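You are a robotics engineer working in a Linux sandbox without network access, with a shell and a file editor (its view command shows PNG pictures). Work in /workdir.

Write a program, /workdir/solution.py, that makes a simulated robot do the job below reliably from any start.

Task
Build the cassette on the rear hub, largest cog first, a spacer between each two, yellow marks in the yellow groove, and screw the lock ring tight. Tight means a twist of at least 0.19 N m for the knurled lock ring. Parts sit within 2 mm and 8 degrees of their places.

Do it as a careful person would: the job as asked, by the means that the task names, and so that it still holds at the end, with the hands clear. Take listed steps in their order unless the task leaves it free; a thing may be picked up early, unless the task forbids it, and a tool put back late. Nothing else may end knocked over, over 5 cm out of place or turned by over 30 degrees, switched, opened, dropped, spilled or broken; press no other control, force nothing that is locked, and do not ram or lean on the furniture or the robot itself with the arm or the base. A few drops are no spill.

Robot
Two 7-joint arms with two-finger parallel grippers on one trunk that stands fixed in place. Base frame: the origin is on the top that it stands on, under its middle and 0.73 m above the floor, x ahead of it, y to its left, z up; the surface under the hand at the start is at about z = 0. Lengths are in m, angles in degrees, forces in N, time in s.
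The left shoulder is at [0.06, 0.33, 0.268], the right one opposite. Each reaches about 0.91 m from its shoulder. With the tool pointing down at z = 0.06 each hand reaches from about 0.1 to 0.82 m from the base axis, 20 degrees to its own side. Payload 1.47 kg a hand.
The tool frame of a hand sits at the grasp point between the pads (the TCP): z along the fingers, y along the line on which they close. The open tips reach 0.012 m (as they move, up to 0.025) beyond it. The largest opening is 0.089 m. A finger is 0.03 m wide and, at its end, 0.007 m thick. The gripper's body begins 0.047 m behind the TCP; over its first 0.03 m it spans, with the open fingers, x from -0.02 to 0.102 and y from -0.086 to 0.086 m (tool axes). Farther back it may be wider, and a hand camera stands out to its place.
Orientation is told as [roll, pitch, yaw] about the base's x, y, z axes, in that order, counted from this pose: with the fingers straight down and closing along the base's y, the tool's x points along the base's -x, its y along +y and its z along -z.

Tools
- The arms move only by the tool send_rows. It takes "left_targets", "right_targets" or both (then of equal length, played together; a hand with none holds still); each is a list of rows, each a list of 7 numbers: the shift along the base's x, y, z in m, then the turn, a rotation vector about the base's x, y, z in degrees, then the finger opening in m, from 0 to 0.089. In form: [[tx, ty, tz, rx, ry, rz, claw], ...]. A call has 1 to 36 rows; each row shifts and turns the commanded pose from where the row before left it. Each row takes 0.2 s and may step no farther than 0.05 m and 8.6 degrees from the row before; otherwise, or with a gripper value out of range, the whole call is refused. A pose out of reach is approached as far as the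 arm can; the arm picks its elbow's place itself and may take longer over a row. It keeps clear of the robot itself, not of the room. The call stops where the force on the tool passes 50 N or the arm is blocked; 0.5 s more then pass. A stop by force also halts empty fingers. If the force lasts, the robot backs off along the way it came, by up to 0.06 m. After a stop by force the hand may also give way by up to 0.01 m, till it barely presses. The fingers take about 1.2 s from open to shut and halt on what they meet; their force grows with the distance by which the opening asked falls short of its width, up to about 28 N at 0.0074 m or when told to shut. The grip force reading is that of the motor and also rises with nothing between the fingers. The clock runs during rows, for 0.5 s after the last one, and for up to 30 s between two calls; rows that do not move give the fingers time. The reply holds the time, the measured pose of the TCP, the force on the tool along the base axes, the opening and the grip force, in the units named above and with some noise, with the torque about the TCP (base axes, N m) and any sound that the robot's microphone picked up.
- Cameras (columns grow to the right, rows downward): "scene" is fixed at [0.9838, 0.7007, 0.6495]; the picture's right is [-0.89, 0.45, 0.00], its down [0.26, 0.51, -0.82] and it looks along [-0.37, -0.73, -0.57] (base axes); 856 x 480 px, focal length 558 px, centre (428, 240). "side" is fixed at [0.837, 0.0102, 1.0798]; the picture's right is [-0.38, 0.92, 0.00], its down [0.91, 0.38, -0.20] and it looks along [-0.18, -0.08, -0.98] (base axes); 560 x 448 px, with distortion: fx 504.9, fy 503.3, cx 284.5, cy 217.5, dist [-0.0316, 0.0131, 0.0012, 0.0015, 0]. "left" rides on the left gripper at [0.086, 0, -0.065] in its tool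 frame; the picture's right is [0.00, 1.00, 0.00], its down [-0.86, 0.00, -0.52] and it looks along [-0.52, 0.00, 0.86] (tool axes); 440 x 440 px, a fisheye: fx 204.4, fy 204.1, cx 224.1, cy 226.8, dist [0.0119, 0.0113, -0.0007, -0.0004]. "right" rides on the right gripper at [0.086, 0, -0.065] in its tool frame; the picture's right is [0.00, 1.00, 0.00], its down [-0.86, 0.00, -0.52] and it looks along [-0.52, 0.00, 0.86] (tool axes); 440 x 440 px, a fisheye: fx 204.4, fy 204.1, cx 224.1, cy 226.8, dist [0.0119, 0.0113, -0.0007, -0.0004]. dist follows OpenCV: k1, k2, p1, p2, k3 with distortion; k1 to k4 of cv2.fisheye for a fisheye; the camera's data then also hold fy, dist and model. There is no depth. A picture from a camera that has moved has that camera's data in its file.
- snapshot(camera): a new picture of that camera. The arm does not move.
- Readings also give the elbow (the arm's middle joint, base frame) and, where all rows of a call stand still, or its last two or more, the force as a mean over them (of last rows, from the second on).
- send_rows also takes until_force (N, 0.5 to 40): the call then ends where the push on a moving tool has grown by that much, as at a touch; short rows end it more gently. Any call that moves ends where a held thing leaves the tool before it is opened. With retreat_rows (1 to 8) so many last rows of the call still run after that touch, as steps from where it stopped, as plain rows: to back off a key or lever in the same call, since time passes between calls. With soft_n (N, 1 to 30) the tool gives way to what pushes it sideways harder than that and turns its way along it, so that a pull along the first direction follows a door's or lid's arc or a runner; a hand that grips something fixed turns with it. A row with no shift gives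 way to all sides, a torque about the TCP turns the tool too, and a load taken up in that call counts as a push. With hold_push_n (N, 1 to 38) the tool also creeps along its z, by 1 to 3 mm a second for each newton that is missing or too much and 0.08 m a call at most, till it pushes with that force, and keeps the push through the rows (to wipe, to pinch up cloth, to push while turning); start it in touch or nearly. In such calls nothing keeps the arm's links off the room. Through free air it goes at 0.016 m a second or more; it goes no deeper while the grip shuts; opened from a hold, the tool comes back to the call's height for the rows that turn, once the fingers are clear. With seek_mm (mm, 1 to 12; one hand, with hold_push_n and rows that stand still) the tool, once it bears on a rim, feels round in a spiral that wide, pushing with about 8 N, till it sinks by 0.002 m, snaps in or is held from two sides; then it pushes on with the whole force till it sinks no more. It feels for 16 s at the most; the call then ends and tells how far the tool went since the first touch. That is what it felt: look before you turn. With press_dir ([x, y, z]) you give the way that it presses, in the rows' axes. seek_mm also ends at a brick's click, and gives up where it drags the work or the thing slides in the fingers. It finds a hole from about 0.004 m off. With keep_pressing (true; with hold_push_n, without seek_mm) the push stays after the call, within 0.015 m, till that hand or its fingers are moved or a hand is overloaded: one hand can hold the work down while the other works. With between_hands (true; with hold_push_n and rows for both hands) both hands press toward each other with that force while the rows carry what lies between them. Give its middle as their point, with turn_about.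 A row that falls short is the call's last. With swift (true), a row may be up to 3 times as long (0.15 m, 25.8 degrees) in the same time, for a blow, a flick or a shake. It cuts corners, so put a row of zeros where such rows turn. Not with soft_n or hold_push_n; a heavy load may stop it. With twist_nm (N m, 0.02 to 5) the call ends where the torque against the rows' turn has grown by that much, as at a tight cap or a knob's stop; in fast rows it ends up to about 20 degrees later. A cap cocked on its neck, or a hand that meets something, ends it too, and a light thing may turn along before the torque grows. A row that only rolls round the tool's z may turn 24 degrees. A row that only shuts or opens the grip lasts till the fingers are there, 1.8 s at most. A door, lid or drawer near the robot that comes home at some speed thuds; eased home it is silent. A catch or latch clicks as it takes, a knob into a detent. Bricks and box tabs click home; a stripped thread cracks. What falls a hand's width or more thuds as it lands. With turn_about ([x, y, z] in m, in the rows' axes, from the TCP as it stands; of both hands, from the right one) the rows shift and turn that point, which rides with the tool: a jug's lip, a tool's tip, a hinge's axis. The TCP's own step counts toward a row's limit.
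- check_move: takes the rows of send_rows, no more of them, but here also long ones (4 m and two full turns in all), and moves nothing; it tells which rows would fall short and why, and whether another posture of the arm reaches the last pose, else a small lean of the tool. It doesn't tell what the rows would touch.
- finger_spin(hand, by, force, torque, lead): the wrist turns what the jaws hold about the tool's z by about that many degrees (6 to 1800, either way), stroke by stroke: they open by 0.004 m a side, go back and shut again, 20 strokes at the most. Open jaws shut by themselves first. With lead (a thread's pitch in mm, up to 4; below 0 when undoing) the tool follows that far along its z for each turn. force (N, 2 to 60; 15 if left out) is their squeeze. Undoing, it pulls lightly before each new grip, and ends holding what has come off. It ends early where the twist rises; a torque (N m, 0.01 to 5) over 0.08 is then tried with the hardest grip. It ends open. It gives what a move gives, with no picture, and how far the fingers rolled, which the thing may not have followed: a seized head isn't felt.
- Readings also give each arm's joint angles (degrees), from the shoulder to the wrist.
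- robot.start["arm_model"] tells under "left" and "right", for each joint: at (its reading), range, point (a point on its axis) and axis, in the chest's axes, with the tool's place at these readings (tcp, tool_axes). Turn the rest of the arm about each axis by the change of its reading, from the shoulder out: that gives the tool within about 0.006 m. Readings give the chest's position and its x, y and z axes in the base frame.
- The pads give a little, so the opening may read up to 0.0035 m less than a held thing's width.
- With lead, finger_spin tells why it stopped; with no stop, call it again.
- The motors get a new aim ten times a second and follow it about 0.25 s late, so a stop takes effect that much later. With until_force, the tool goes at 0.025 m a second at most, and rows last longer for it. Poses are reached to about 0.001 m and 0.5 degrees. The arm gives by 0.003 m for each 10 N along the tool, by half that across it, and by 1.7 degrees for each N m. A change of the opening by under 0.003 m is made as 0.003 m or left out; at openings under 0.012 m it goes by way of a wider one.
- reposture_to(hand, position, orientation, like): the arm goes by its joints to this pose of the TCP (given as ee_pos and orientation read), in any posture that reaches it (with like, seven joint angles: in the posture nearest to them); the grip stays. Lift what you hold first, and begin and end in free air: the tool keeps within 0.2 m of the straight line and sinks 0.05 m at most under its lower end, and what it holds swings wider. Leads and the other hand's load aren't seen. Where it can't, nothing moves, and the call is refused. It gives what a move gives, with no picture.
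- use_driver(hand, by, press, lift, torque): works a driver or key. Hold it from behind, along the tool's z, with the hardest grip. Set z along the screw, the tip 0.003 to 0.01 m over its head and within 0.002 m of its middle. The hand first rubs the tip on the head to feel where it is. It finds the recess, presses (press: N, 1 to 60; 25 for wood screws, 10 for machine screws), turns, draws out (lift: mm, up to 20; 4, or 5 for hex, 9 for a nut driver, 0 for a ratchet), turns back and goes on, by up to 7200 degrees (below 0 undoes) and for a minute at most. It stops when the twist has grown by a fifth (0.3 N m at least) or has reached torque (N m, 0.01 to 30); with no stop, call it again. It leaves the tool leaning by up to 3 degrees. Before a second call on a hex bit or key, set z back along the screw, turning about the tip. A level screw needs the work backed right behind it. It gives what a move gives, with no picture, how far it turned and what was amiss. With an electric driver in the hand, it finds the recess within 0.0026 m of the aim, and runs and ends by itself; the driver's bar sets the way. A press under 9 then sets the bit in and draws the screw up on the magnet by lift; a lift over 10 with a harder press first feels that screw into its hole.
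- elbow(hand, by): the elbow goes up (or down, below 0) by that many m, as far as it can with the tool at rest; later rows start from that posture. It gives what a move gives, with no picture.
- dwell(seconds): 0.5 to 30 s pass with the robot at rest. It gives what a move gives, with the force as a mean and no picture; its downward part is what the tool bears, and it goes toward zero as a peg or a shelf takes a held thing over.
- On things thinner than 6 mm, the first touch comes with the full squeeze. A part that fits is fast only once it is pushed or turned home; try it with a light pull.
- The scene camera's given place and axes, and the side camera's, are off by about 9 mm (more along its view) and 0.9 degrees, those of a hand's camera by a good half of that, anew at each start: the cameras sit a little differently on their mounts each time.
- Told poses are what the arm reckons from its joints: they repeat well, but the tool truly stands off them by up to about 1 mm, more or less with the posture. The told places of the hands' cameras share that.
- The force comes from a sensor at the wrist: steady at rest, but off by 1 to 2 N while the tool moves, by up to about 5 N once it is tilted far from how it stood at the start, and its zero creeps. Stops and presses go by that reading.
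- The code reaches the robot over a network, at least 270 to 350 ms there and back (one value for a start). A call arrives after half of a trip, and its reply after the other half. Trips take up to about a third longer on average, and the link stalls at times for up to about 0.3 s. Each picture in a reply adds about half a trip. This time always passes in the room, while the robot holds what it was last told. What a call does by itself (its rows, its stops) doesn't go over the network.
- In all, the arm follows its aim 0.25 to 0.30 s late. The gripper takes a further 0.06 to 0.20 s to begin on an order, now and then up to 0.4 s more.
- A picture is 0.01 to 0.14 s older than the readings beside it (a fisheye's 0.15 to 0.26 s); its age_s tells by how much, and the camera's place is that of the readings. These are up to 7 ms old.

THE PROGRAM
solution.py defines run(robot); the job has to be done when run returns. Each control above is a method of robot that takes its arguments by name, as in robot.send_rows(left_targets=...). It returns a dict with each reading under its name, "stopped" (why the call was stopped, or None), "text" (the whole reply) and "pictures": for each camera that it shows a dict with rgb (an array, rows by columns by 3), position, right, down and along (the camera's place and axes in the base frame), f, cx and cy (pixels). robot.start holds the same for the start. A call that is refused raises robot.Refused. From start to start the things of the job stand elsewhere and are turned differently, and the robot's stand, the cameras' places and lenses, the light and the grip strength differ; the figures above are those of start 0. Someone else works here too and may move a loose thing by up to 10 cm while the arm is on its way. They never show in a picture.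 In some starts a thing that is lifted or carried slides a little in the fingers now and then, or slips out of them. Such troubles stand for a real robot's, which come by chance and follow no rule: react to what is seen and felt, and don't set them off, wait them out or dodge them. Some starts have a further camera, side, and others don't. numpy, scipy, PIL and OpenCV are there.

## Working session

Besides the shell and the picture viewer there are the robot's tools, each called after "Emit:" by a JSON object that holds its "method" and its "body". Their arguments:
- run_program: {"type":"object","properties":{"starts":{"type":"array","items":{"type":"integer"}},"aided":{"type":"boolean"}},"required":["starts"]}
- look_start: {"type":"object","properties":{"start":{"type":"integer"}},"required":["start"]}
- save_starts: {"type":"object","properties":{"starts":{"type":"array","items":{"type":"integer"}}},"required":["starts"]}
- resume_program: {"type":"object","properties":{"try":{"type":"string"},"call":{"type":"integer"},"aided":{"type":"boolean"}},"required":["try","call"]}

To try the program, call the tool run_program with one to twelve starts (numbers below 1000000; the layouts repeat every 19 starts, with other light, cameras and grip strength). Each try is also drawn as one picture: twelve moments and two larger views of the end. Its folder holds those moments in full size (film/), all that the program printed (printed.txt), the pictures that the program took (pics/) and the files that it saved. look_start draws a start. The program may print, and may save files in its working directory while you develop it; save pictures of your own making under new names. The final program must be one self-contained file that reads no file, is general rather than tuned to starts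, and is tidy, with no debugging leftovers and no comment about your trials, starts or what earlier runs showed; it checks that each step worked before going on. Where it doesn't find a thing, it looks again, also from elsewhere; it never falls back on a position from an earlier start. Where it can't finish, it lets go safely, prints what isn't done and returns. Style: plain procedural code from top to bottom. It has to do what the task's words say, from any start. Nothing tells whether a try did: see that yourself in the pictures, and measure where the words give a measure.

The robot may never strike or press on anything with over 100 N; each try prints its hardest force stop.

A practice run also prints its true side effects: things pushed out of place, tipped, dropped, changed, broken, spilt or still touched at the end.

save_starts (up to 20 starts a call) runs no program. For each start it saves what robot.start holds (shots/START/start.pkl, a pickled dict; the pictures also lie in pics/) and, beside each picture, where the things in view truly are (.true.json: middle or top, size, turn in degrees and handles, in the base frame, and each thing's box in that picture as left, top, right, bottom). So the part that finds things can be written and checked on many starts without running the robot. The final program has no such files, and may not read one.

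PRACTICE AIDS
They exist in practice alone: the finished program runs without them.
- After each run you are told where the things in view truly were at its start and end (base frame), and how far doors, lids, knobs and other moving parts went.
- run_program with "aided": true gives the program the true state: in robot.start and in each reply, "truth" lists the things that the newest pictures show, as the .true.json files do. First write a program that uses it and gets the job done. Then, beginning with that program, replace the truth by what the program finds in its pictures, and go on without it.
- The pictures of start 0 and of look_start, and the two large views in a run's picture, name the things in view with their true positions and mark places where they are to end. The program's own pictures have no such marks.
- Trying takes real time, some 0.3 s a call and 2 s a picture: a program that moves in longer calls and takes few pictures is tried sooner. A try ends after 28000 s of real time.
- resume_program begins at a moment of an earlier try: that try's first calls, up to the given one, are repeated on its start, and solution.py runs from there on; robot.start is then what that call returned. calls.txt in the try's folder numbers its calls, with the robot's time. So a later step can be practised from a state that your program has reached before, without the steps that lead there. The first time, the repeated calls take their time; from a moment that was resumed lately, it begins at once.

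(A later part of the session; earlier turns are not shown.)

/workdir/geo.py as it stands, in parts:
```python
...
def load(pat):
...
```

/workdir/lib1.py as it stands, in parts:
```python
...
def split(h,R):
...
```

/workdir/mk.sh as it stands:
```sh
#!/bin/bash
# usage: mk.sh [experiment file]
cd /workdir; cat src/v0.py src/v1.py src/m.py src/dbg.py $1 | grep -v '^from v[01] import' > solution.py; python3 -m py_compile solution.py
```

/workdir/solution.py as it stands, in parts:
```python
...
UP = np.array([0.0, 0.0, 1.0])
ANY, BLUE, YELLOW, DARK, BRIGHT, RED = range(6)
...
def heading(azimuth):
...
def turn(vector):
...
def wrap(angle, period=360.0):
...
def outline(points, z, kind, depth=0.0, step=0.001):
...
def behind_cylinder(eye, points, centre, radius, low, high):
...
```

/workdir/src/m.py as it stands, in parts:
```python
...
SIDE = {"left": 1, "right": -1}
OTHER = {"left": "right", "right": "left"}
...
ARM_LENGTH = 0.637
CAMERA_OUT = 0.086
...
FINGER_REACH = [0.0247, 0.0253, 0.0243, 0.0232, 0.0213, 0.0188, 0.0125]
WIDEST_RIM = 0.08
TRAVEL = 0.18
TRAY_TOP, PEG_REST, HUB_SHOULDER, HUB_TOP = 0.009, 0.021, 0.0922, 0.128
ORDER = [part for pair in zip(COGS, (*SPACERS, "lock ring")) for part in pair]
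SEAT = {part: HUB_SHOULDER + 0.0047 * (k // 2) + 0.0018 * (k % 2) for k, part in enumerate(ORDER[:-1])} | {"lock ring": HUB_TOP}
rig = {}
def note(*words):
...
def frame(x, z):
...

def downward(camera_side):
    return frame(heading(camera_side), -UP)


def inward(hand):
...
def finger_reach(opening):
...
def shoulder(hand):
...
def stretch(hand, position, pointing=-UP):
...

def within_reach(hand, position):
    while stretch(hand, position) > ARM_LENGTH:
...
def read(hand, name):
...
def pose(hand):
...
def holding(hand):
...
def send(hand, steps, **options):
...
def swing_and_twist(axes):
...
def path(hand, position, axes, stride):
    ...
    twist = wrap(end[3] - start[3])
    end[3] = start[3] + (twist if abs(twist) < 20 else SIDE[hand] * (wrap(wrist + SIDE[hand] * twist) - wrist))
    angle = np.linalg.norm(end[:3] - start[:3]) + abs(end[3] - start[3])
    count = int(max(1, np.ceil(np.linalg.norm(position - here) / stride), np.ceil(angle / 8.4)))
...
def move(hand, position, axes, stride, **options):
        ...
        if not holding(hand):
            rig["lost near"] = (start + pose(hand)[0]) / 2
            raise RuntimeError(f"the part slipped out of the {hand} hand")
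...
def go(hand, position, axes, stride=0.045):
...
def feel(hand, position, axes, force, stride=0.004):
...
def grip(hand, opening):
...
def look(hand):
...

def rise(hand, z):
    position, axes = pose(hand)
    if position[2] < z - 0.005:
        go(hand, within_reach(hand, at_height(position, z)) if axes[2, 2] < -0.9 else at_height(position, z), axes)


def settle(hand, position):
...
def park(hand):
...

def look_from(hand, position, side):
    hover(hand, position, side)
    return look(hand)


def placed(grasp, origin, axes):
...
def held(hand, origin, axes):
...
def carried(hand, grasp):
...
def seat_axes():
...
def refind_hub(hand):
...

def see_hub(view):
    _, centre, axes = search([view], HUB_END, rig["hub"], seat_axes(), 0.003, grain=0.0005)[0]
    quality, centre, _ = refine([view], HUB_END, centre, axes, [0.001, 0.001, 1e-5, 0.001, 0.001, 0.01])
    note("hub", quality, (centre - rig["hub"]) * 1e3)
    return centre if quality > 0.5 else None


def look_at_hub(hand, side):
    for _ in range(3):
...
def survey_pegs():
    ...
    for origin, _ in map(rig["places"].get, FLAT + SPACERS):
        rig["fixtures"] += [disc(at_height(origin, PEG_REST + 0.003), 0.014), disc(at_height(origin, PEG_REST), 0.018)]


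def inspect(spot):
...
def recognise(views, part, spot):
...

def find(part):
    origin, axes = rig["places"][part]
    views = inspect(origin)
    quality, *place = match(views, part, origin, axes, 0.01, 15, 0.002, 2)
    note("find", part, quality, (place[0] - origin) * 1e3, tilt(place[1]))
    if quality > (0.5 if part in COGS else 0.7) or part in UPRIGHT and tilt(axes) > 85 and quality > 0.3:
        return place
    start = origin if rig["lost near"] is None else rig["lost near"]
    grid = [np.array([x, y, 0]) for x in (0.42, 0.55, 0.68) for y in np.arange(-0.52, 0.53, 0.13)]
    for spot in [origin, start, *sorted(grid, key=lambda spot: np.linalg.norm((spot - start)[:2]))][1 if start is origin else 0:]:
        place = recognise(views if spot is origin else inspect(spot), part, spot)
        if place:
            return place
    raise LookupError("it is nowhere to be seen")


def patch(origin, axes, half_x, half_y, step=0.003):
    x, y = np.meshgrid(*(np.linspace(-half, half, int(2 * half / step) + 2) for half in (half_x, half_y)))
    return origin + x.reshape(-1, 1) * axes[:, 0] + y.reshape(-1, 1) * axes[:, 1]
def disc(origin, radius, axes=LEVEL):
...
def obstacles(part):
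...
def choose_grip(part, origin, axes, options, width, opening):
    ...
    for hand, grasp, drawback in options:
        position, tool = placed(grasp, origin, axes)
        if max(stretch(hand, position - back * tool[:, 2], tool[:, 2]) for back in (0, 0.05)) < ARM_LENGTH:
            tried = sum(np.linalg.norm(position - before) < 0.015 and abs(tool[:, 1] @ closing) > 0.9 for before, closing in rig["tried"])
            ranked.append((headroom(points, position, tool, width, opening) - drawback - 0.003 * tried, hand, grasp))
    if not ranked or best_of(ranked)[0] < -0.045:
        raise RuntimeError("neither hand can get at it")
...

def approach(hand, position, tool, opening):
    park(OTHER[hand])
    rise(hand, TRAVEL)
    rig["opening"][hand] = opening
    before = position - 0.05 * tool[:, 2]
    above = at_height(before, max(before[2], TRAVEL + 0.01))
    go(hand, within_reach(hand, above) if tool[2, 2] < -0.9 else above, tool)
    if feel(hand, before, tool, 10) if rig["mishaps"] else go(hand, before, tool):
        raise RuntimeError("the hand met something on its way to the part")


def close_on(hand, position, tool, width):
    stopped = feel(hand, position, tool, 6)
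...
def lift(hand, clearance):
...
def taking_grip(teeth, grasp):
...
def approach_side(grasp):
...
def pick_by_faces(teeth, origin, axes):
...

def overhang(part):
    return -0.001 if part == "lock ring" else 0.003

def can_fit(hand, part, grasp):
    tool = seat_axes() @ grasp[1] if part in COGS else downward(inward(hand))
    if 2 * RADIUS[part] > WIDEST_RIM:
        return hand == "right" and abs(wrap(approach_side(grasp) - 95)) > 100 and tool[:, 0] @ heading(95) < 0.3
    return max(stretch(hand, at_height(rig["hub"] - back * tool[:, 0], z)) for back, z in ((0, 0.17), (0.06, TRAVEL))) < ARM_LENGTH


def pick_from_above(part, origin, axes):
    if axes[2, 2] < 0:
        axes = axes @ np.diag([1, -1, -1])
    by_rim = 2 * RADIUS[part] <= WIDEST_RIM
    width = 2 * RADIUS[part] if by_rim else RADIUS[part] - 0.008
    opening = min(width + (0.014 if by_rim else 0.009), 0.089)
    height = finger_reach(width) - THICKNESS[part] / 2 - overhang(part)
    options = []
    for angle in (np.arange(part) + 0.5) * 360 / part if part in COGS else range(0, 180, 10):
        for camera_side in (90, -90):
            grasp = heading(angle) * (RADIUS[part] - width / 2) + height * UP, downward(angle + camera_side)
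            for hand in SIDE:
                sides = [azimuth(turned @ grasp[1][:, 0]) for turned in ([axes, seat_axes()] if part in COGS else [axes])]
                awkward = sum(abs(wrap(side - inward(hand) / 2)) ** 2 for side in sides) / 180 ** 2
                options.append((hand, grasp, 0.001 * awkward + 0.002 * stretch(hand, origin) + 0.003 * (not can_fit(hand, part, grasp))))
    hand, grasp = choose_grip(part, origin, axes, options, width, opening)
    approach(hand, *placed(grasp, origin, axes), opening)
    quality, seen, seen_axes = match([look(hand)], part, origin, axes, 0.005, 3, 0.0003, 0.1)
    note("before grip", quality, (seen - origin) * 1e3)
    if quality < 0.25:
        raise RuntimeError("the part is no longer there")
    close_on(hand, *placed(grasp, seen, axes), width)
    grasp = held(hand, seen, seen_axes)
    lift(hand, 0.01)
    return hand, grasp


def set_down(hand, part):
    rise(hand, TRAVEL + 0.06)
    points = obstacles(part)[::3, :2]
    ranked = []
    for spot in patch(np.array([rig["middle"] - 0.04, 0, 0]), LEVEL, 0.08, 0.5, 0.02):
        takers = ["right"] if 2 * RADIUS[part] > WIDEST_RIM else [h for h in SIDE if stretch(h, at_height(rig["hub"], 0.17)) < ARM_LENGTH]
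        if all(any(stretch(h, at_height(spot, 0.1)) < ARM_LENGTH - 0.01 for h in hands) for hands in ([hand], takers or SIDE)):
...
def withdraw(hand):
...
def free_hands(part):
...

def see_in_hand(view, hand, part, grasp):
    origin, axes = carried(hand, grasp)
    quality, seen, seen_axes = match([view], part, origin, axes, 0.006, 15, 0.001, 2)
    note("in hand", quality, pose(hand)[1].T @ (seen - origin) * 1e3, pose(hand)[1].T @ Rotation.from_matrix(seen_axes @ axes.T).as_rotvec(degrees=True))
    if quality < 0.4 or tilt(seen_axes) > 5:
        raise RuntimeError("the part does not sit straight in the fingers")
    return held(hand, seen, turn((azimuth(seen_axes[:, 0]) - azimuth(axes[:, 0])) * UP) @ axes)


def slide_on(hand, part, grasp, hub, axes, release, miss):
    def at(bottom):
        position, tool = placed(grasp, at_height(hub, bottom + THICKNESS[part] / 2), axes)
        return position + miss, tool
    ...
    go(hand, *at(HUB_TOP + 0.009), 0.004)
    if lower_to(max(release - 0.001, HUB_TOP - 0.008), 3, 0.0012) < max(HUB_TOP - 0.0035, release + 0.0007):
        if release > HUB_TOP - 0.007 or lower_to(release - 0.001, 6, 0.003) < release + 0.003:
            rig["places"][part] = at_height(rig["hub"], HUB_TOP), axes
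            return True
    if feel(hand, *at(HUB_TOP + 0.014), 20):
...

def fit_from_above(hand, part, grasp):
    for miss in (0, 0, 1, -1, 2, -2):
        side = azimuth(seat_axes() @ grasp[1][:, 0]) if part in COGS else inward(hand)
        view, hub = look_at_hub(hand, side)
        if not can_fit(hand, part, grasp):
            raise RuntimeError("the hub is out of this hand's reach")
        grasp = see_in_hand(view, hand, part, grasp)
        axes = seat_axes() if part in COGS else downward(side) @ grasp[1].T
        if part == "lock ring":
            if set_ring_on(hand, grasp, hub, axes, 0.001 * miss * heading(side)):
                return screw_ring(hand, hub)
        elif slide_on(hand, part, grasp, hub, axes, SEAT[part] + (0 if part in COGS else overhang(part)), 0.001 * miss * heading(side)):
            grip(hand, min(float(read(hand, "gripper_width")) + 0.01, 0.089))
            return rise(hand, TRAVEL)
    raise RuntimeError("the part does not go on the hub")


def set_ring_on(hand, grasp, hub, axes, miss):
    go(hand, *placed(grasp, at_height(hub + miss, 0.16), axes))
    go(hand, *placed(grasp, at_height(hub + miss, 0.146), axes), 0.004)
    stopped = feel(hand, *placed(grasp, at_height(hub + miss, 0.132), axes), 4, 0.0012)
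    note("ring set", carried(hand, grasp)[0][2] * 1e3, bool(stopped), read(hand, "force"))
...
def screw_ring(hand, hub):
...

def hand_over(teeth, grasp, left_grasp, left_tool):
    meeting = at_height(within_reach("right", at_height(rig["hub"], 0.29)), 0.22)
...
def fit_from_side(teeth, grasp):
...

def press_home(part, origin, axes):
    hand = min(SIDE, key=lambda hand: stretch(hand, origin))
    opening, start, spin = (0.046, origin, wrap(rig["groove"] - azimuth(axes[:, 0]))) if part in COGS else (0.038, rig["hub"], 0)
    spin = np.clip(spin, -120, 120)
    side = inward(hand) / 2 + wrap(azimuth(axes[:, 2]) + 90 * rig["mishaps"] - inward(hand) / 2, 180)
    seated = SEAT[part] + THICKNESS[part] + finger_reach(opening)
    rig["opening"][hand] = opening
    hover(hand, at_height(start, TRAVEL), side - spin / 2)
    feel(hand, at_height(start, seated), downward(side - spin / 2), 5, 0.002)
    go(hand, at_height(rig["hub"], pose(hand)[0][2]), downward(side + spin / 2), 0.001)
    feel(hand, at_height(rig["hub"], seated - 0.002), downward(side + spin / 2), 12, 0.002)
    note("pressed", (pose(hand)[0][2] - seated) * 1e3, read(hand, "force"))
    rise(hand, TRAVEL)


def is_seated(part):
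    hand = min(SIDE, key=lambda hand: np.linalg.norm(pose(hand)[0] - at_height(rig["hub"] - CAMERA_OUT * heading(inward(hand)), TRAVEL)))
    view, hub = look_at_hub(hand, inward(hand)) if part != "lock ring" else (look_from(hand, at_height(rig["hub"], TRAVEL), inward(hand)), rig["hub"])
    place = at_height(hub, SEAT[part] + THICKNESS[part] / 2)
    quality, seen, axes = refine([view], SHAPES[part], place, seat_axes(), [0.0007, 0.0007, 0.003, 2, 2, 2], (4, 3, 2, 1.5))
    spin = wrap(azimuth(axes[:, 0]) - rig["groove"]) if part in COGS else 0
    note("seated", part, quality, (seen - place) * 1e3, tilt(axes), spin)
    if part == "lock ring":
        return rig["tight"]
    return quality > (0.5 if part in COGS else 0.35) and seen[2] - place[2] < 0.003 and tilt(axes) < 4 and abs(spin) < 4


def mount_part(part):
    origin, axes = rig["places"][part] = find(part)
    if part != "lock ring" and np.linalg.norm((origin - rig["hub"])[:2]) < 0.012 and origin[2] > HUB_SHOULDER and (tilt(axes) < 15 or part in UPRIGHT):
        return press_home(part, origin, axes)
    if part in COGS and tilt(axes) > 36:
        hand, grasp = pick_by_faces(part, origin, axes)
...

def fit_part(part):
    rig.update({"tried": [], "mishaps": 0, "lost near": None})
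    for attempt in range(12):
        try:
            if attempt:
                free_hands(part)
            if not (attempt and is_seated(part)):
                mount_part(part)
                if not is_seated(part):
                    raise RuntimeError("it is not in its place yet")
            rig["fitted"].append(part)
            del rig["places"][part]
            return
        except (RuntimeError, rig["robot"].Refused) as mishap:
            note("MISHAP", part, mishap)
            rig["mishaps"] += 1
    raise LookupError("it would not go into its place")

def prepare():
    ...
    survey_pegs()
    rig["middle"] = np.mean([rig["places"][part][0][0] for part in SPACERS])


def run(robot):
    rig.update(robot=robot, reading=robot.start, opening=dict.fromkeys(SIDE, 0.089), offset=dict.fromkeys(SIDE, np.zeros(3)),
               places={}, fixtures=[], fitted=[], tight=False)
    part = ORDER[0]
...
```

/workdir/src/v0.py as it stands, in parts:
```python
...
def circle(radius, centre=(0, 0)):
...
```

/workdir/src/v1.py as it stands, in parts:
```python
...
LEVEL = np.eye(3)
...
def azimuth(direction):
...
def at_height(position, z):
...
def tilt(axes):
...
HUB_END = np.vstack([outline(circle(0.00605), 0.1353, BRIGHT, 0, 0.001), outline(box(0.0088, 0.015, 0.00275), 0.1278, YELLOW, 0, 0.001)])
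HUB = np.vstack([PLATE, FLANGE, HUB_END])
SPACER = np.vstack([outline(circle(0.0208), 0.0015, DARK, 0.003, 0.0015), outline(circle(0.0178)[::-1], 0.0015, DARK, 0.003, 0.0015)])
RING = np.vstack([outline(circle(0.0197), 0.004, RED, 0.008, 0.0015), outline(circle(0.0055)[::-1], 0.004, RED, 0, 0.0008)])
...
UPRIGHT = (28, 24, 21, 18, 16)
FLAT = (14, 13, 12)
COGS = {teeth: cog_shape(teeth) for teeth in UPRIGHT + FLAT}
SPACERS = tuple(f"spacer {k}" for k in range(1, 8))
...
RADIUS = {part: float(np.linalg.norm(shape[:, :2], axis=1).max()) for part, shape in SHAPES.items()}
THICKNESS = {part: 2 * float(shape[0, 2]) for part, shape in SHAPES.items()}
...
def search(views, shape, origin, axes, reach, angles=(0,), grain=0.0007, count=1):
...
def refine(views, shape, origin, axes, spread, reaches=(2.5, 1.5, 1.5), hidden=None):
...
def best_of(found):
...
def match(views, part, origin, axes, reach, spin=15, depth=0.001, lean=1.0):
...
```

View /workdir/v/a.png

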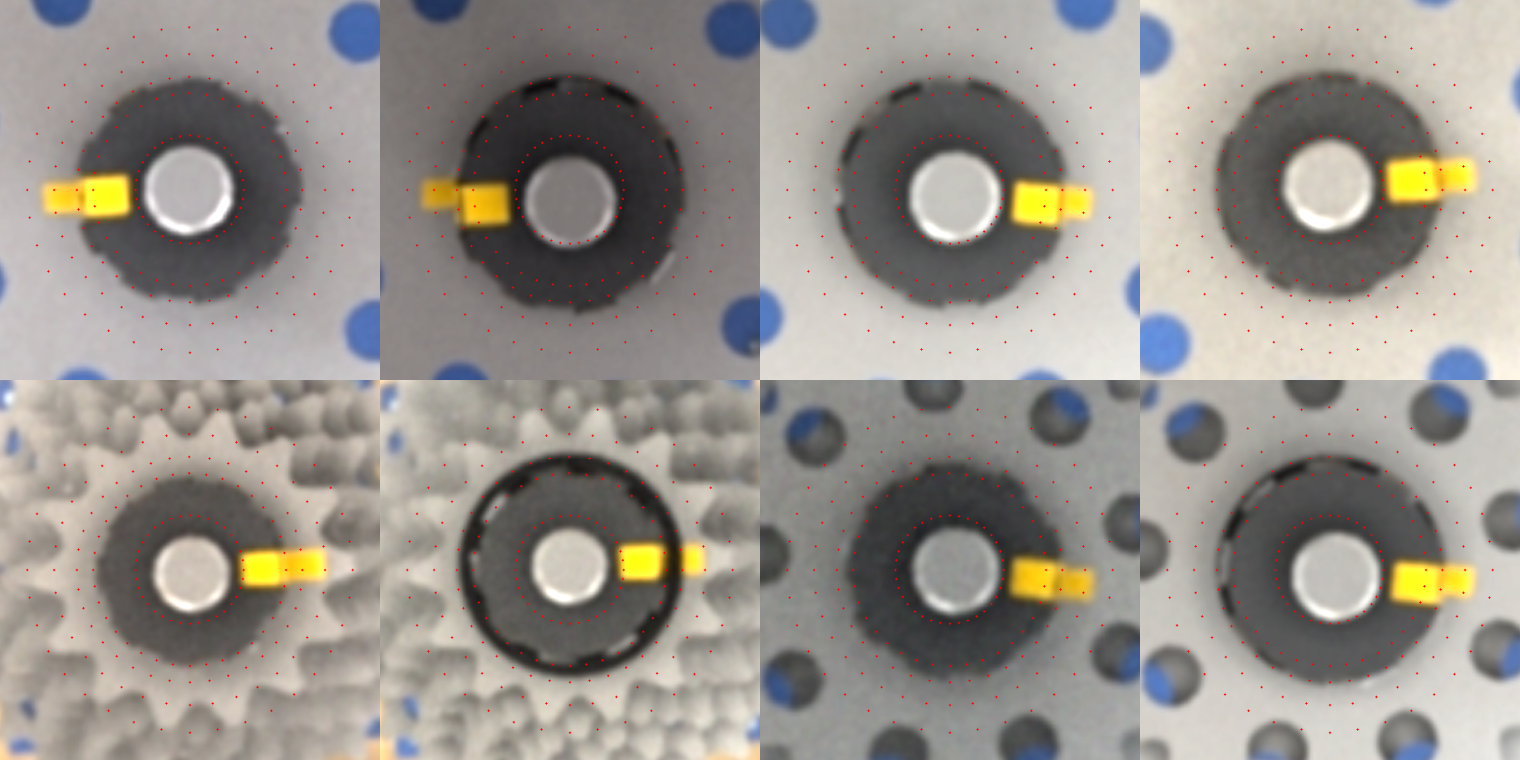

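```bash
cd /workdir; ls shots | tr '\n' ' '; cat > t3.py <<'E'
import pickle,cv2,numpy as np
from dev import tile
ims=[]
for s in range(0,19,1)[:12]:
    st=pickle.load(open(f'shots/{s}/start.pkl','rb')); p=st['pictures']['scene']
    X,Y=np.meshgrid(np.linspace(1.0,0.1,180),np.linspace(0.9,-0.9,360),indexing='ij')
    P=np.dstack([X,Y,0*X])-p['position']; d=P@np.array(p['along'])
    u=p['cx']+p['f']*(P@np.array(p['right']))/d; v=p['cy']+p['f']*(P@np.array(p['down']))/d
    im=cv2.remap(p['rgb'][:,:,::-1].copy(),u.astype('f4'),v.astype('f4'),cv2.INTER_LINEAR); im[d<0.05]=0
    for y in np.arange(-0.8,0.81,0.2):
        for x in (0.2,0.4,0.6,0.8): cv2.circle(im,(int((0.9-y)*200),int((1-x)*200)),2 if abs(y)>0.01 else 3,(0,0,255),-1)
    cv2.putText(im,str(s),(3,14),0,0.5,(0,255,255),1); ims.append(im)
cv2.imwrite('v/a.png',np.vstack([np.hstack(ims[i:i+4]) for i in range(0,12,4)]))
E
python3 t3.py
```

```text
0 1 10 11 12 13 14 15 16 17 18 2 3 4 5 6 7 8 9 
```

View /workdir/v/a.png

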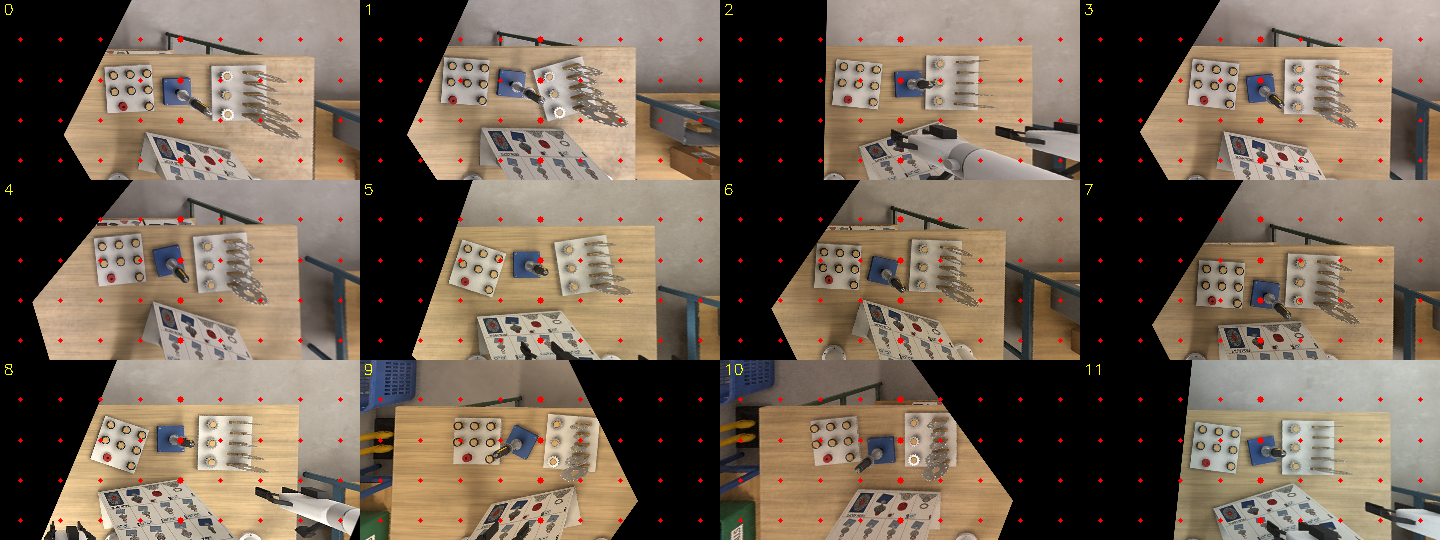

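```bash
cd /workdir; cp src/m.py old/m018.py; python3 - <<'E'
import re
s=open('src/m.py').read()
def sub(a,b,n=1):
    global s
    assert s.count(a)>=1,a
    assert n==0 or s.count(a)==n,(a,s.count(a))
    s=s.replace(a,b)
def func(name,new):
    global s
    m=re.search(r'^def '+name+r'\(.*?(?=^def |\Z)',s,re.S|re.M); assert m,name
    s=s[:m.start()]+(new.strip('\n')+'\n\n\n' if new else '')+s[m.end():]
sub("WIDEST_RIM = 0.08\n","WIDEST_RIM = 0.08\nPINCH_PITCH = 25\n")
func('downward','''
def downward(camera_side, pitch=0):
    return turn(-pitch * heading(camera_side + 90)) @ frame(heading(camera_side), -UP)
''')
func('within_reach','''
def bearing(hand, position):
    return azimuth(position - shoulder(hand))


def can_reach(hand, position, tool):
    wrist = wrap(swing_and_twist(tool)[3] - bearing(hand, position))
    return stretch(hand, position, tool[:, 2]) < ARM_LENGTH and abs(wrist) < 145


def within_reach(hand, position, pointing=-UP):
    for _ in range(60):
        if stretch(hand, position, pointing) > ARM_LENGTH:
            position = position - 0.005 * heading(bearing(hand, position - 0.247 * pointing))
    return position
''')
sub('''    end[3] = start[3] + (twist if abs(twist) < 20 else SIDE[hand] * (wrap(wrist + SIDE[hand] * twist) - wrist))
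''','''    if abs(twist) > 20:
        sweep = wrap(bearing(hand, position) - bearing(hand, here))
        twist = sweep + SIDE[hand] * (wrap(wrist + SIDE[hand] * (twist - sweep)) - wrist)
    end[3] = start[3] + twist
''')
sub('rig["lost near"] = (start + pose(hand)[0]) / 2','rig["let go at"] = (start + pose(hand)[0]) / 2')
func('rise','''
def rise(hand, z):
    position, tool = pose(hand)
    if position[2] < z - 0.005:
        go(hand, within_reach(hand, at_height(position, z), tool[:, 2]), tool)
''')
func('hover','''
def hover(hand, position, tool):
    park(OTHER[hand])
    rise(hand, TRAVEL)
    go(hand, within_reach(hand, position, tool[:, 2]), tool)
''')
func('look_from','''
def look_from(hand, position, side):
    hover(hand, position, downward(side))
    return look(hand)
''')
func('see_hub','''
def see_hub(view):
    _, centre, axes = search([view], HUB_END, rig["hub"], seat_axes(), 0.003, grain=0.0005)[0]
    quality, centre, _ = refine([view], HUB_END, centre, axes, [0.001, 0.001, 1e-5, 0.001, 0.001, 0.01], hidden=hub_hides(centre, False))
    note("hub", quality, (centre - rig["hub"]) * 1e3)
    return centre if quality > 0.5 else None
''')
func('look_at_hub','''
def look_at_hub(hand, tool, back=CAMERA_OUT):
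    for _ in range(3):
        hover(hand, at_height(rig["hub"] - back * heading(azimuth(tool[:, 0])), TRAVEL), tool)
        view = look(hand)
        hub = see_hub(view)
        if hub is not None:
            return view, hub
        refind_hub(OTHER[hand] if holding(hand) else hand)
    raise RuntimeError("the end of the hub is not seen")
''')
sub('''        rig["fixtures"] += [disc(at_height(origin, PEG_REST + 0.003), 0.014), disc(at_height(origin, PEG_REST), 0.018)]
''','''        rig["fixtures"] += [disc(at_height(origin, PEG_REST + 0.003), 0.014), disc(at_height(origin, PEG_REST), 0.018)]
    rig["homes"] = {part: origin for part, (origin, _) in rig["places"].items() if part not in UPRIGHT}
''')
func('find','''
def find(part):
    origin, axes = rig["places"][part]
    views = inspect(origin)
    quality, *place = match(views, part, origin, axes, 0.01, 15, 0.002, 2)
    note("find", part, quality, (place[0] - origin) * 1e3, tilt(place[1]))
    likely = quality > (0.3 if tilt(axes) > 85 else 0.5 if part in COGS else 0.7)
    if likely and (quality > 0.7 or not rig["mishaps"]):
        return place
    place = recognise(views, part, origin) or likely and place
    start = origin if rig["let go at"] is None else rig["let go at"]
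    grid = [np.array([x, y, 0]) for x in (0.42, 0.55, 0.68) for y in np.arange(-0.52, 0.53, 0.13)]
    for spot in [start, *sorted(grid, key=lambda spot: np.linalg.norm((spot - start)[:2]))]:
        place = place or recognise(inspect(spot), part, spot)
    if not place:
        raise LookupError("it is nowhere to be seen")
    return place
''')
sub('''        if max(stretch(hand, position - back * tool[:, 2], tool[:, 2]) for back in (0, 0.05)) < ARM_LENGTH:''','''        if all(can_reach(hand, position - back * tool[:, 2], tool) for back in (0, 0.05)):''')
func('approach','''
def approach(hand, position, tool, opening):
    before = position - 0.05 * tool[:, 2]
    rig["opening"][hand] = opening
    hover(hand, at_height(before, max(before[2], TRAVEL + 0.01)), tool)
    note("elbow", read(hand, "elbow")[2], read(hand, "joint angles"))
    if read(hand, "elbow")[2] < 0.36:
        raise RuntimeError("the elbow hangs too low")
    if feel(hand, before, tool, 10):
        raise RuntimeError("the hand met something on its way to the part")
''')
func('close_on','''
def move_in(hand, position, tool, leeway):
    stopped = feel(hand, position, tool, 6)
    short = (position - pose(hand)[0]) @ tool[:, 2]
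    note("moved in", short * 1e3, bool(stopped))
    if not stopped and short > 0.001:
        feel(hand, position, tool, 6)
    elif short > leeway:
        raise RuntimeError("the fingers met something beside the part")


def touch_down(hand, position, tool, width):
    move_in(hand, position + 0.008 * UP, tool, 0.002)
    feel(hand, position - 0.008 * UP, tool, 2.5, 0.0012)
    note("touched", (pose(hand)[0] - position) * 1e3)
    if pose(hand)[0][2] > position[2] + 0.002:
        raise RuntimeError("the fingers met something beside the part")
    sinking = (finger_reach(rig["opening"][hand]) - finger_reach(width)) * tool[2, 2]
    send(hand, [np.r_[(sinking - 0.001) * UP, 0, 0, 0], np.zeros(6)])


def close_on(hand, origin, axes, width):
    got = grip(hand, 0)
    note("closed", hand, got, read(hand, "force"))
    if abs(got - width) > 0.005 or not holding(hand):
        grip(hand, min(width + 0.02, 0.089))
        raise RuntimeError("the fingers did not get the part")
    rig["grasp"][hand] = held(hand, origin, axes)
    return rig["grasp"][hand]
''')
sub('''    position, tool = placed(grasp, origin, axes)
    approach(hand, position, tool, 0.022)
    close_on(hand, position, tool, 0.002)
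    grasp = held(hand, origin, axes)
''','''    approach(hand, *placed(grasp, origin, axes), 0.022)
    move_in(hand, *placed(grasp, origin, axes), 0.008)
    grasp = close_on(hand, origin, axes, 0.002)
''')
func('overhang','''
def edge_grip(part, angle, camera_side, pitch, width, overhang):
    tool = downward(angle + camera_side, pitch)
    depth = THICKNESS[part] / 2 + overhang
    tips = heading(angle) * (RADIUS[part] - width / 2) - depth * UP
    if pitch:
        tips += 0.015 * tool[:, 0] - depth / np.tan(np.radians(2 * pitch)) * heading(angle + camera_side)
    return tips - finger_reach(width) * tool[:, 2], tool


def overhang_of(hand, part, grasp):
    tips = grasp[0] + finger_reach(float(read(hand, "gripper_width"))) * grasp[1][:, 2]
    return 0.015 * abs(grasp[1][2, 0]) - tips[2] - THICKNESS[part] / 2


def fitting_axes(hand, part, grasp):
    if part in COGS:
        return seat_axes()
    side = inward(hand) if tilt(grasp[1]) < 10 else bearing(hand, rig["hub"])
    return turn((side - azimuth(grasp[1][:, 0])) * UP)
''')
func('can_fit','''
def can_fit(hand, part, grasp):
    position, tool = placed(grasp, at_height(rig["hub"], 0.15), fitting_axes(hand, part, grasp))
    return can_reach(hand, position, tool) and can_reach(hand, at_height(rig["hub"] - 0.06 * heading(azimuth(tool[:, 0])), TRAVEL), tool)
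''')
func('pick_from_above','''
def pick_from_above(part, origin, axes):
    if axes[2, 2] < 0:
        axes = axes @ np.diag([1, -1, -1])
    lying = tilt(axes) < 4 and origin[2] < PEG_REST - 0.005 and part != "lock ring"
    if lying:
        axes = turn(azimuth(axes[:, 0]) * UP)
    by_rim = 2 * RADIUS[part] <= WIDEST_RIM
    width = 2 * RADIUS[part] if by_rim else RADIUS[part] - 0.0175
    opening = min(width + (0.014 if by_rim and not lying else 0.008), 0.089)
    overhang = -0.001 if part == "lock ring" else 0 if lying else 0.002 if not by_rim else 0.004 if part in ORDER[-3:] else 0.005
    pitches = [PINCH_PITCH] if not by_rim or lying and part in COGS else [0, PINCH_PITCH] if part in COGS else [0]
    options = []
    for angle in (np.arange(part) + 0.5) * 360 / part if part in COGS else range(0, 180, 10):
        for grasp in (edge_grip(part, angle, camera_side, pitch, width, overhang) for camera_side in (90, -90) for pitch in pitches):
            for hand in SIDE:
                sides = [azimuth(turned @ grasp[1][:, 0]) for turned in ([axes, seat_axes()] if part in COGS else [axes])]
                awkward = sum(abs(wrap(side - inward(hand) / 2)) ** 2 for side in sides) / 180 ** 2 + tilt(grasp[1]) / 15
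                options.append((hand, grasp, 0.001 * awkward + 0.002 * stretch(hand, origin) + 0.005 * (not can_fit(hand, part, grasp))))
    hand, grasp = choose_grip(part, origin, axes, options, width, opening)
    approach(hand, *placed(grasp, origin, axes), opening)
    quality, seen, seen_axes = match([look(hand)], part, origin, axes, 0.005, 3, 0.0003, 0.1)
    note("before grip", quality, (seen - origin) * 1e3, "lying" * int(lying))
    if quality < 0.25:
        raise RuntimeError("the part is no longer there")
    if lying:
        touch_down(hand, *placed(grasp, seen, axes), width)
    else:
        move_in(hand, *placed(grasp, seen, axes), 0.003)
    grasp = close_on(hand, seen, seen_axes, width)
    lift(hand, 0.01 + 2 * RADIUS[part] * np.sin(np.radians(tilt(axes))))
    return hand, grasp
''')
func('set_down','''
def free_spot(hand, part):
    points, fixtures = obstacles(part)[::3, :2], np.vstack(rig["fixtures"])
    takers = [taker for taker in SIDE if stretch(taker, at_height(rig["hub"], 0.17)) < ARM_LENGTH] or SIDE
    ranked = []
    for x in np.arange(0.42, 0.61, 0.02):
        for y in np.arange(fixtures[:, 1].min() - 0.14, fixtures[:, 1].max() + 0.14, 0.02):
            spot = np.array([x, y, 0.1])
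            if stretch(hand, spot) < ARM_LENGTH - 0.01:
                room = min(np.linalg.norm(points - spot[:2], axis=1).min() - RADIUS[part], 0.07)
                useful = any(stretch(taker, spot) < ARM_LENGTH - 0.01 for taker in takers)
                ranked.append((room + 0.1 * useful - 0.05 * np.linalg.norm((spot - pose(hand)[0])[:2]), at_height(spot, THICKNESS[part] / 2)))
    return best_of(ranked)[1]


def set_down(hand, part, for_other_hand=False):
    width, grasp, home = float(read(hand, "gripper_width")), rig["grasp"][hand], rig["homes"].get(part)
    hanging = tilt(grasp[1]) > 60
    at_home = home is not None and not hanging and not for_other_hand and stretch(hand, at_height(home, 0.1)) < ARM_LENGTH
    spot = home if at_home else free_spot(hand, part)
    if hanging:
        position, tool = spot + [-0.025, 0, 0.015], downward(inward(hand)) @ turn([45 * SIDE[hand], 0, 0])
    else:
        side = bearing(hand, spot) if at_home or tilt(grasp[1]) > 10 else azimuth(spot - rig["hub"])
        position, tool = placed(grasp, spot, turn((side - azimuth(grasp[1][:, 0])) * UP))
    note("set down", hand, spot)
    rise(hand, TRAVEL + 0.06)
    hover(hand, at_height(position, TRAVEL + 0.06), tool)
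    go(hand, position + (0.125 if hanging else 0.04) * UP, tool)
    feel(hand, position, tool, 4)
    rig["places"][part], rig["let go at"] = (spot, LEVEL), None
    grip(hand, min(width + (0.03 if hanging else 0.008), 0.089))
    withdraw(hand)
''')
func('see_in_hand','''
def see_in_hand(view, hand, part, grasp):
    origin, axes = carried(hand, grasp)
    quality, seen, seen_axes = match([view], part, origin, axes, 0.008, 15, 0.001, 3)
    note("in hand", quality, pose(hand)[1].T @ (seen - origin) * 1e3, pose(hand)[1].T @ Rotation.from_matrix(seen_axes @ axes.T).as_rotvec(degrees=True))
    if quality < 0.4 or tilt(seen_axes) > 20:
        raise RuntimeError("the part does not sit straight in the fingers")
    if tilt(axes.T @ seen_axes) < 3:
        seen_axes = axes @ turn(azimuth(axes.T @ seen_axes[:, 0]) * UP)
    rig["grasp"][hand] = held(hand, seen, seen_axes)
    return rig["grasp"][hand]
''')
sub('''            rig["places"][part] = at_height(rig["hub"], HUB_TOP), axes
''','''            rig["places"][part], rig["let go at"] = (at_height(rig["hub"], HUB_TOP), axes), rig["hub"]
''')
sub('''max(HUB_TOP - 0.0035, release + 0.0007)''','''max(HUB_TOP - 0.0035, release + 0.001)''')
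func('fit_from_above','''
def fit_from_above(hand, part, grasp):
    by_rim = 2 * RADIUS[part] <= WIDEST_RIM
    for miss in (0, 0, 1, -1, 2, -2):
        tool = fitting_axes(hand, part, grasp) @ grasp[1]
        view, hub = look_at_hub(hand, tool)
        if not can_fit(hand, part, grasp):
            return set_down(hand, part, True)
        grasp = see_in_hand(view, hand, part, grasp)
        axes, offset = fitting_axes(hand, part, grasp), 0.001 * miss * heading(azimuth(tool[:, 0]))
        overhang = overhang_of(hand, part, grasp)
        release = SEAT[part] + max(0, overhang - 0.003 * (part in COGS)) if by_rim else HUB_TOP + 0.002 + max(0, overhang)
        note("release", overhang * 1e3, release * 1e3)
        if part == "lock ring":
            if set_ring_on(hand, grasp, hub, axes, offset):
                return screw_ring(hand, hub)
        elif slide_on(hand, part, grasp, hub, axes, min(release, HUB_TOP - 0.002) if by_rim else release, offset):
            grip(hand, min(float(read(hand, "gripper_width")) + (0.01 if by_rim else 0.004), 0.089))
            return rise(hand, TRAVEL)
    raise RuntimeError("the part does not go on the hub")
''')
func('hand_over','''
def hand_over(teeth, grasp, left_grasp):
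    meeting = at_height(within_reach("right", at_height(rig["hub"], 0.29)), 0.22)
    side = approach_side(left_grasp)
    left_tool, shown = frame(-UP, -heading(side)), downward(side - 90)
    rig["opening"]["left"] = 0.026
    go("left", meeting + 0.14 * heading(side), left_tool)
    go("right", meeting + shown @ grasp[1].T @ grasp[0], shown)
    origin, axes = carried("right", grasp)
    quality, seen, seen_axes = match([look("left")], teeth, origin, axes, 0.022, 36, 0.001, 0.5)
    slid, spun = axes.T @ (seen - origin) * [1, 1, 0], azimuth(axes.T @ seen_axes[:, 0])
    note("shown", quality, slid * 1e3, spun)
    if quality < 0.35:
        raise RuntimeError("the cog is not seen in the right hand")
    grasp = held("right", origin + axes @ slid, axes @ turn(spun * UP))
    go("right", *placed(grasp, meeting, left_tool @ left_grasp[1].T))
    origin, axes = carried("right", grasp)
    position, tool = placed(left_grasp, origin, axes)
    go("left", position - 0.04 * tool[:, 2], tool)
    move_in("left", position, tool, 0.008)
    left_grasp = close_on("left", origin, axes, 0.002)
    grip("right", 0.03)
    position, tool = pose("right")
    go("right", position - 0.05 * tool[:, 2], tool, 0.02)
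    go("right", within_reach("right", at_height(meeting - 0.136 * heading(side), 0.33)), downward(side))
    go("left", *placed(left_grasp, meeting, seat_axes()))
    return left_grasp
''')
func('press_home','''
def press_home(part, origin, axes):
    hand = min(SIDE, key=lambda hand: stretch(hand, origin))
    opening, spin = (0.046, np.clip(wrap(rig["groove"] - azimuth(axes[:, 0])), -120, 120)) if part in COGS else (0.0375, 0)
    middle = bearing(hand, origin)
    side = middle + wrap((azimuth(axes[:, 2]) if tilt(axes) > 3 else 70 * rig["mishaps"]) + 90 + spin / 2 - middle, 180) * (abs(spin) < 60)
    rig["opening"][hand] = opening
    _, hub = look_at_hub(hand, downward(middle))
    start = hub + (origin - rig["hub"]) * (part in COGS)
    seated = at_height(hub, SEAT[part] + THICKNESS[part] + finger_reach(opening))
    hover(hand, at_height(start, TRAVEL), downward(side - spin / 2))
    feel(hand, at_height(start, seated[2] - 0.004), downward(side - spin / 2), 5, 0.002)
    note("press", spin, (pose(hand)[0] - seated) * 1e3)
    if pose(hand)[0][2] > seated[2] + 0.0015:
        slide = path(hand, at_height(hub, pose(hand)[0][2]), downward(side + spin / 2), 0.0005)
        wiggle = [np.r_[0.0005 * heading(angle), 0, 0, 1.2 * np.cos(np.radians(angle / 2))] for angle in range(0, 720, 40)]
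        send(hand, [np.zeros(6)] * 3 + slide + wiggle, hold_push_n=5)
        note(" slid", (pose(hand)[0] - seated) * 1e3, read(hand, "force"), rig["reading"]["stopped"])
        feel(hand, at_height(pose(hand)[0], seated[2] - 0.005), pose(hand)[1], 12, 0.002)
    above_seat = pose(hand)[0][2] - seated[2]
    note("pressed", above_seat * 1e3, read(hand, "force"))
    rise(hand, TRAVEL)
    return abs(above_seat) < 0.0015
''')
func('is_seated','''
def is_seated(part):
    if part == "lock ring":
        return rig["tight"]
    hand = min(SIDE, key=lambda hand: np.linalg.norm(pose(hand)[0] - at_height(rig["hub"], TRAVEL)) + (stretch(hand, rig["hub"]) > ARM_LENGTH))
    side = inward(hand) + (45 * SIDE[hand] if rig["mishaps"] % 2 else 0)
    view, hub = look_at_hub(hand, downward(side), CAMERA_OUT if part in COGS else 0.02)
    place = at_height(hub, SEAT[part] + THICKNESS[part] / 2)
    if part in SPACERS:
        quality, seen, axes = refine([view], SPACER_RIM, place, LEVEL, [0.0003, 0.0003, 0.001, 1, 1, 0.001], (2, 1.5, 1.5),
                                     lambda eye, points: behind_cylinder(eye, points, hub, 0.019, place[2], HUB_TOP + 0.002))
    else:
        quality, seen, axes = refine([view], COGS[part], place, seat_axes(), [0.0007, 0.0007, 0.003, 2, 2, 2], (4, 3, 2, 1.5))
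    spin = wrap(azimuth(axes[:, 0]) - rig["groove"]) if part in COGS else 0
    note("seated", part, quality, (seen - place) * 1e3, tilt(axes), spin)
    return quality > 0.5 and abs(seen[2] - place[2]) < 0.0035 and tilt(axes) < 4 and abs(spin) < 4
''')
func('mount_part','''
def over_hub(point, margin):
    return np.linalg.norm((point - rig["hub"])[:2]) < margin


def mount_part(part):
    if part in SPACERS and rig["let go at"] is not None and over_hub(rig["let go at"], 0.03):
        rig["let go at"] = rig["hub"] + [0.031, 0, 0]
        return press_home(part, rig["hub"], LEVEL) or is_seated(part)
    origin, axes = rig["places"][part] = find(part)
    if part != "lock ring" and over_hub(origin, 0.012) and origin[2] > HUB_SHOULDER and (tilt(axes) < 15 or part in UPRIGHT):
        press_home(part, origin, axes)
    elif part in COGS and tilt(axes) > 36:
        hand, grasp = pick_by_faces(part, origin, axes)
        left_grasp = taking_grip(part, grasp)
        if hand == "left" or part in FLAT or abs(wrap(approach_side(left_grasp) - 95)) > 18:
            set_down(hand, part)
        else:
            fit_from_side(part, hand_over(part, grasp, left_grasp))
    else:
        hand, grasp = pick_from_above(part, origin, axes)
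        if can_fit(hand, part, grasp):
            fit_from_above(hand, part, grasp)
        else:
            set_down(hand, part, True)
    return is_seated(part)
''')
func('fit_part','''
def fit_part(part):
    rig.update({"tried": [], "mishaps": 0, "let go at": None})
    for attempt in range(16):
        try:
            if attempt:
                free_hands(part)
            if attempt and is_seated(part) or mount_part(part):
                rig["fitted"].append(part)
                del rig["places"][part]
                return
            note("MISHAP", part, "not in place")
        except (RuntimeError, rig["robot"].Refused) as mishap:
            note("MISHAP", part, mishap)
        rig["mishaps"] += 1
    raise LookupError("it would not go into its place")
''')
sub('''    rig["middle"] = np.mean([rig["places"][part][0][0] for part in SPACERS])
''','')
sub("places={}, fixtures=[],","grasp={}, places={}, fixtures=[],")
open('src/m.py','w').write(s)
v=open('src/v1.py').read()
v=v.replace('''SPACER = np.vstack([outline(circle(0.0208), 0.0015, DARK, 0.003, 0.0015), outline''','''SPACER_RIM = outline(circle(0.0208), 0.0015, DARK, 0.003, 0.0015)
SPACER = np.vstack([SPACER_RIM, outline''')
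open('src/v1.py','w').write(v)
E
./mk.sh; grep -n 'lost near\|hover(' src/m.py; python3 -m pyflakes solution.py 2>&1 | head
```

```text
170:def hover(hand, position, tool):
177:    hover(hand, position, downward(side))
242:        hover(hand, at_height(rig["hub"] - back * heading(azimuth(tool[:, 0])), TRAVEL), tool)
380:    hover(hand, at_height(before, max(before[2], TRAVEL + 0.01)), tool)
540:    hover(hand, at_height(position, TRAVEL + 0.06), tool)
728:    hover(hand, at_height(start, TRAVEL), downward(side - spin / 2))
python3.13: No module named pyflakes
```

```bash
cd /workdir; cp e.py old/e_pinch.py; echo 'DROPS = 0.12' > e.py; ./mk.sh e.py; python3 - <<'E'
import builtins,ast,sys
src=open('/workdir/solution.py').read(); t=ast.parse(src)
defined=set(dir(builtins))
for n in ast.walk(t):
    if isinstance(n,(ast.FunctionDef,ast.ClassDef)): defined.add(n.name)
    if isinstance(n,ast.Name) and isinstance(n.ctx,ast.Store): defined.add(n.id)
    if isinstance(n,ast.arg): defined.add(n.arg)
    if isinstance(n,ast.alias): defined.add((n.asname or n.name).split('.')[0])
    if isinstance(n,ast.ExceptHandler) and n.name: defined.add(n.name)
print({n.id for n in ast.walk(t) if isinstance(n,ast.Name) and n.id not in defined})
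sig={n.name:(len(n.args.args)-len(n.args.defaults),len(n.args.args)) for n in t.body if isinstance(n,ast.FunctionDef) and not n.args.vararg}
for n in ast.walk(t):
    if isinstance(n,ast.Call) and isinstance(n.func,ast.Name) and n.func.id in sig:
        k=sum(2 if isinstance(a,ast.Starred) else 1 for a in n.args)+sum(1 for w in n.keywords if w.arg and w.arg not in('until_force','hold_push_n'))
        if not sig[n.func.id][0]<=k<=sig[n.func.id][1]: print(n.lineno,n.func.id,k,sig[n.func.id])
E
```

```text
set()
110 find_edges 4 (5, 6)
```

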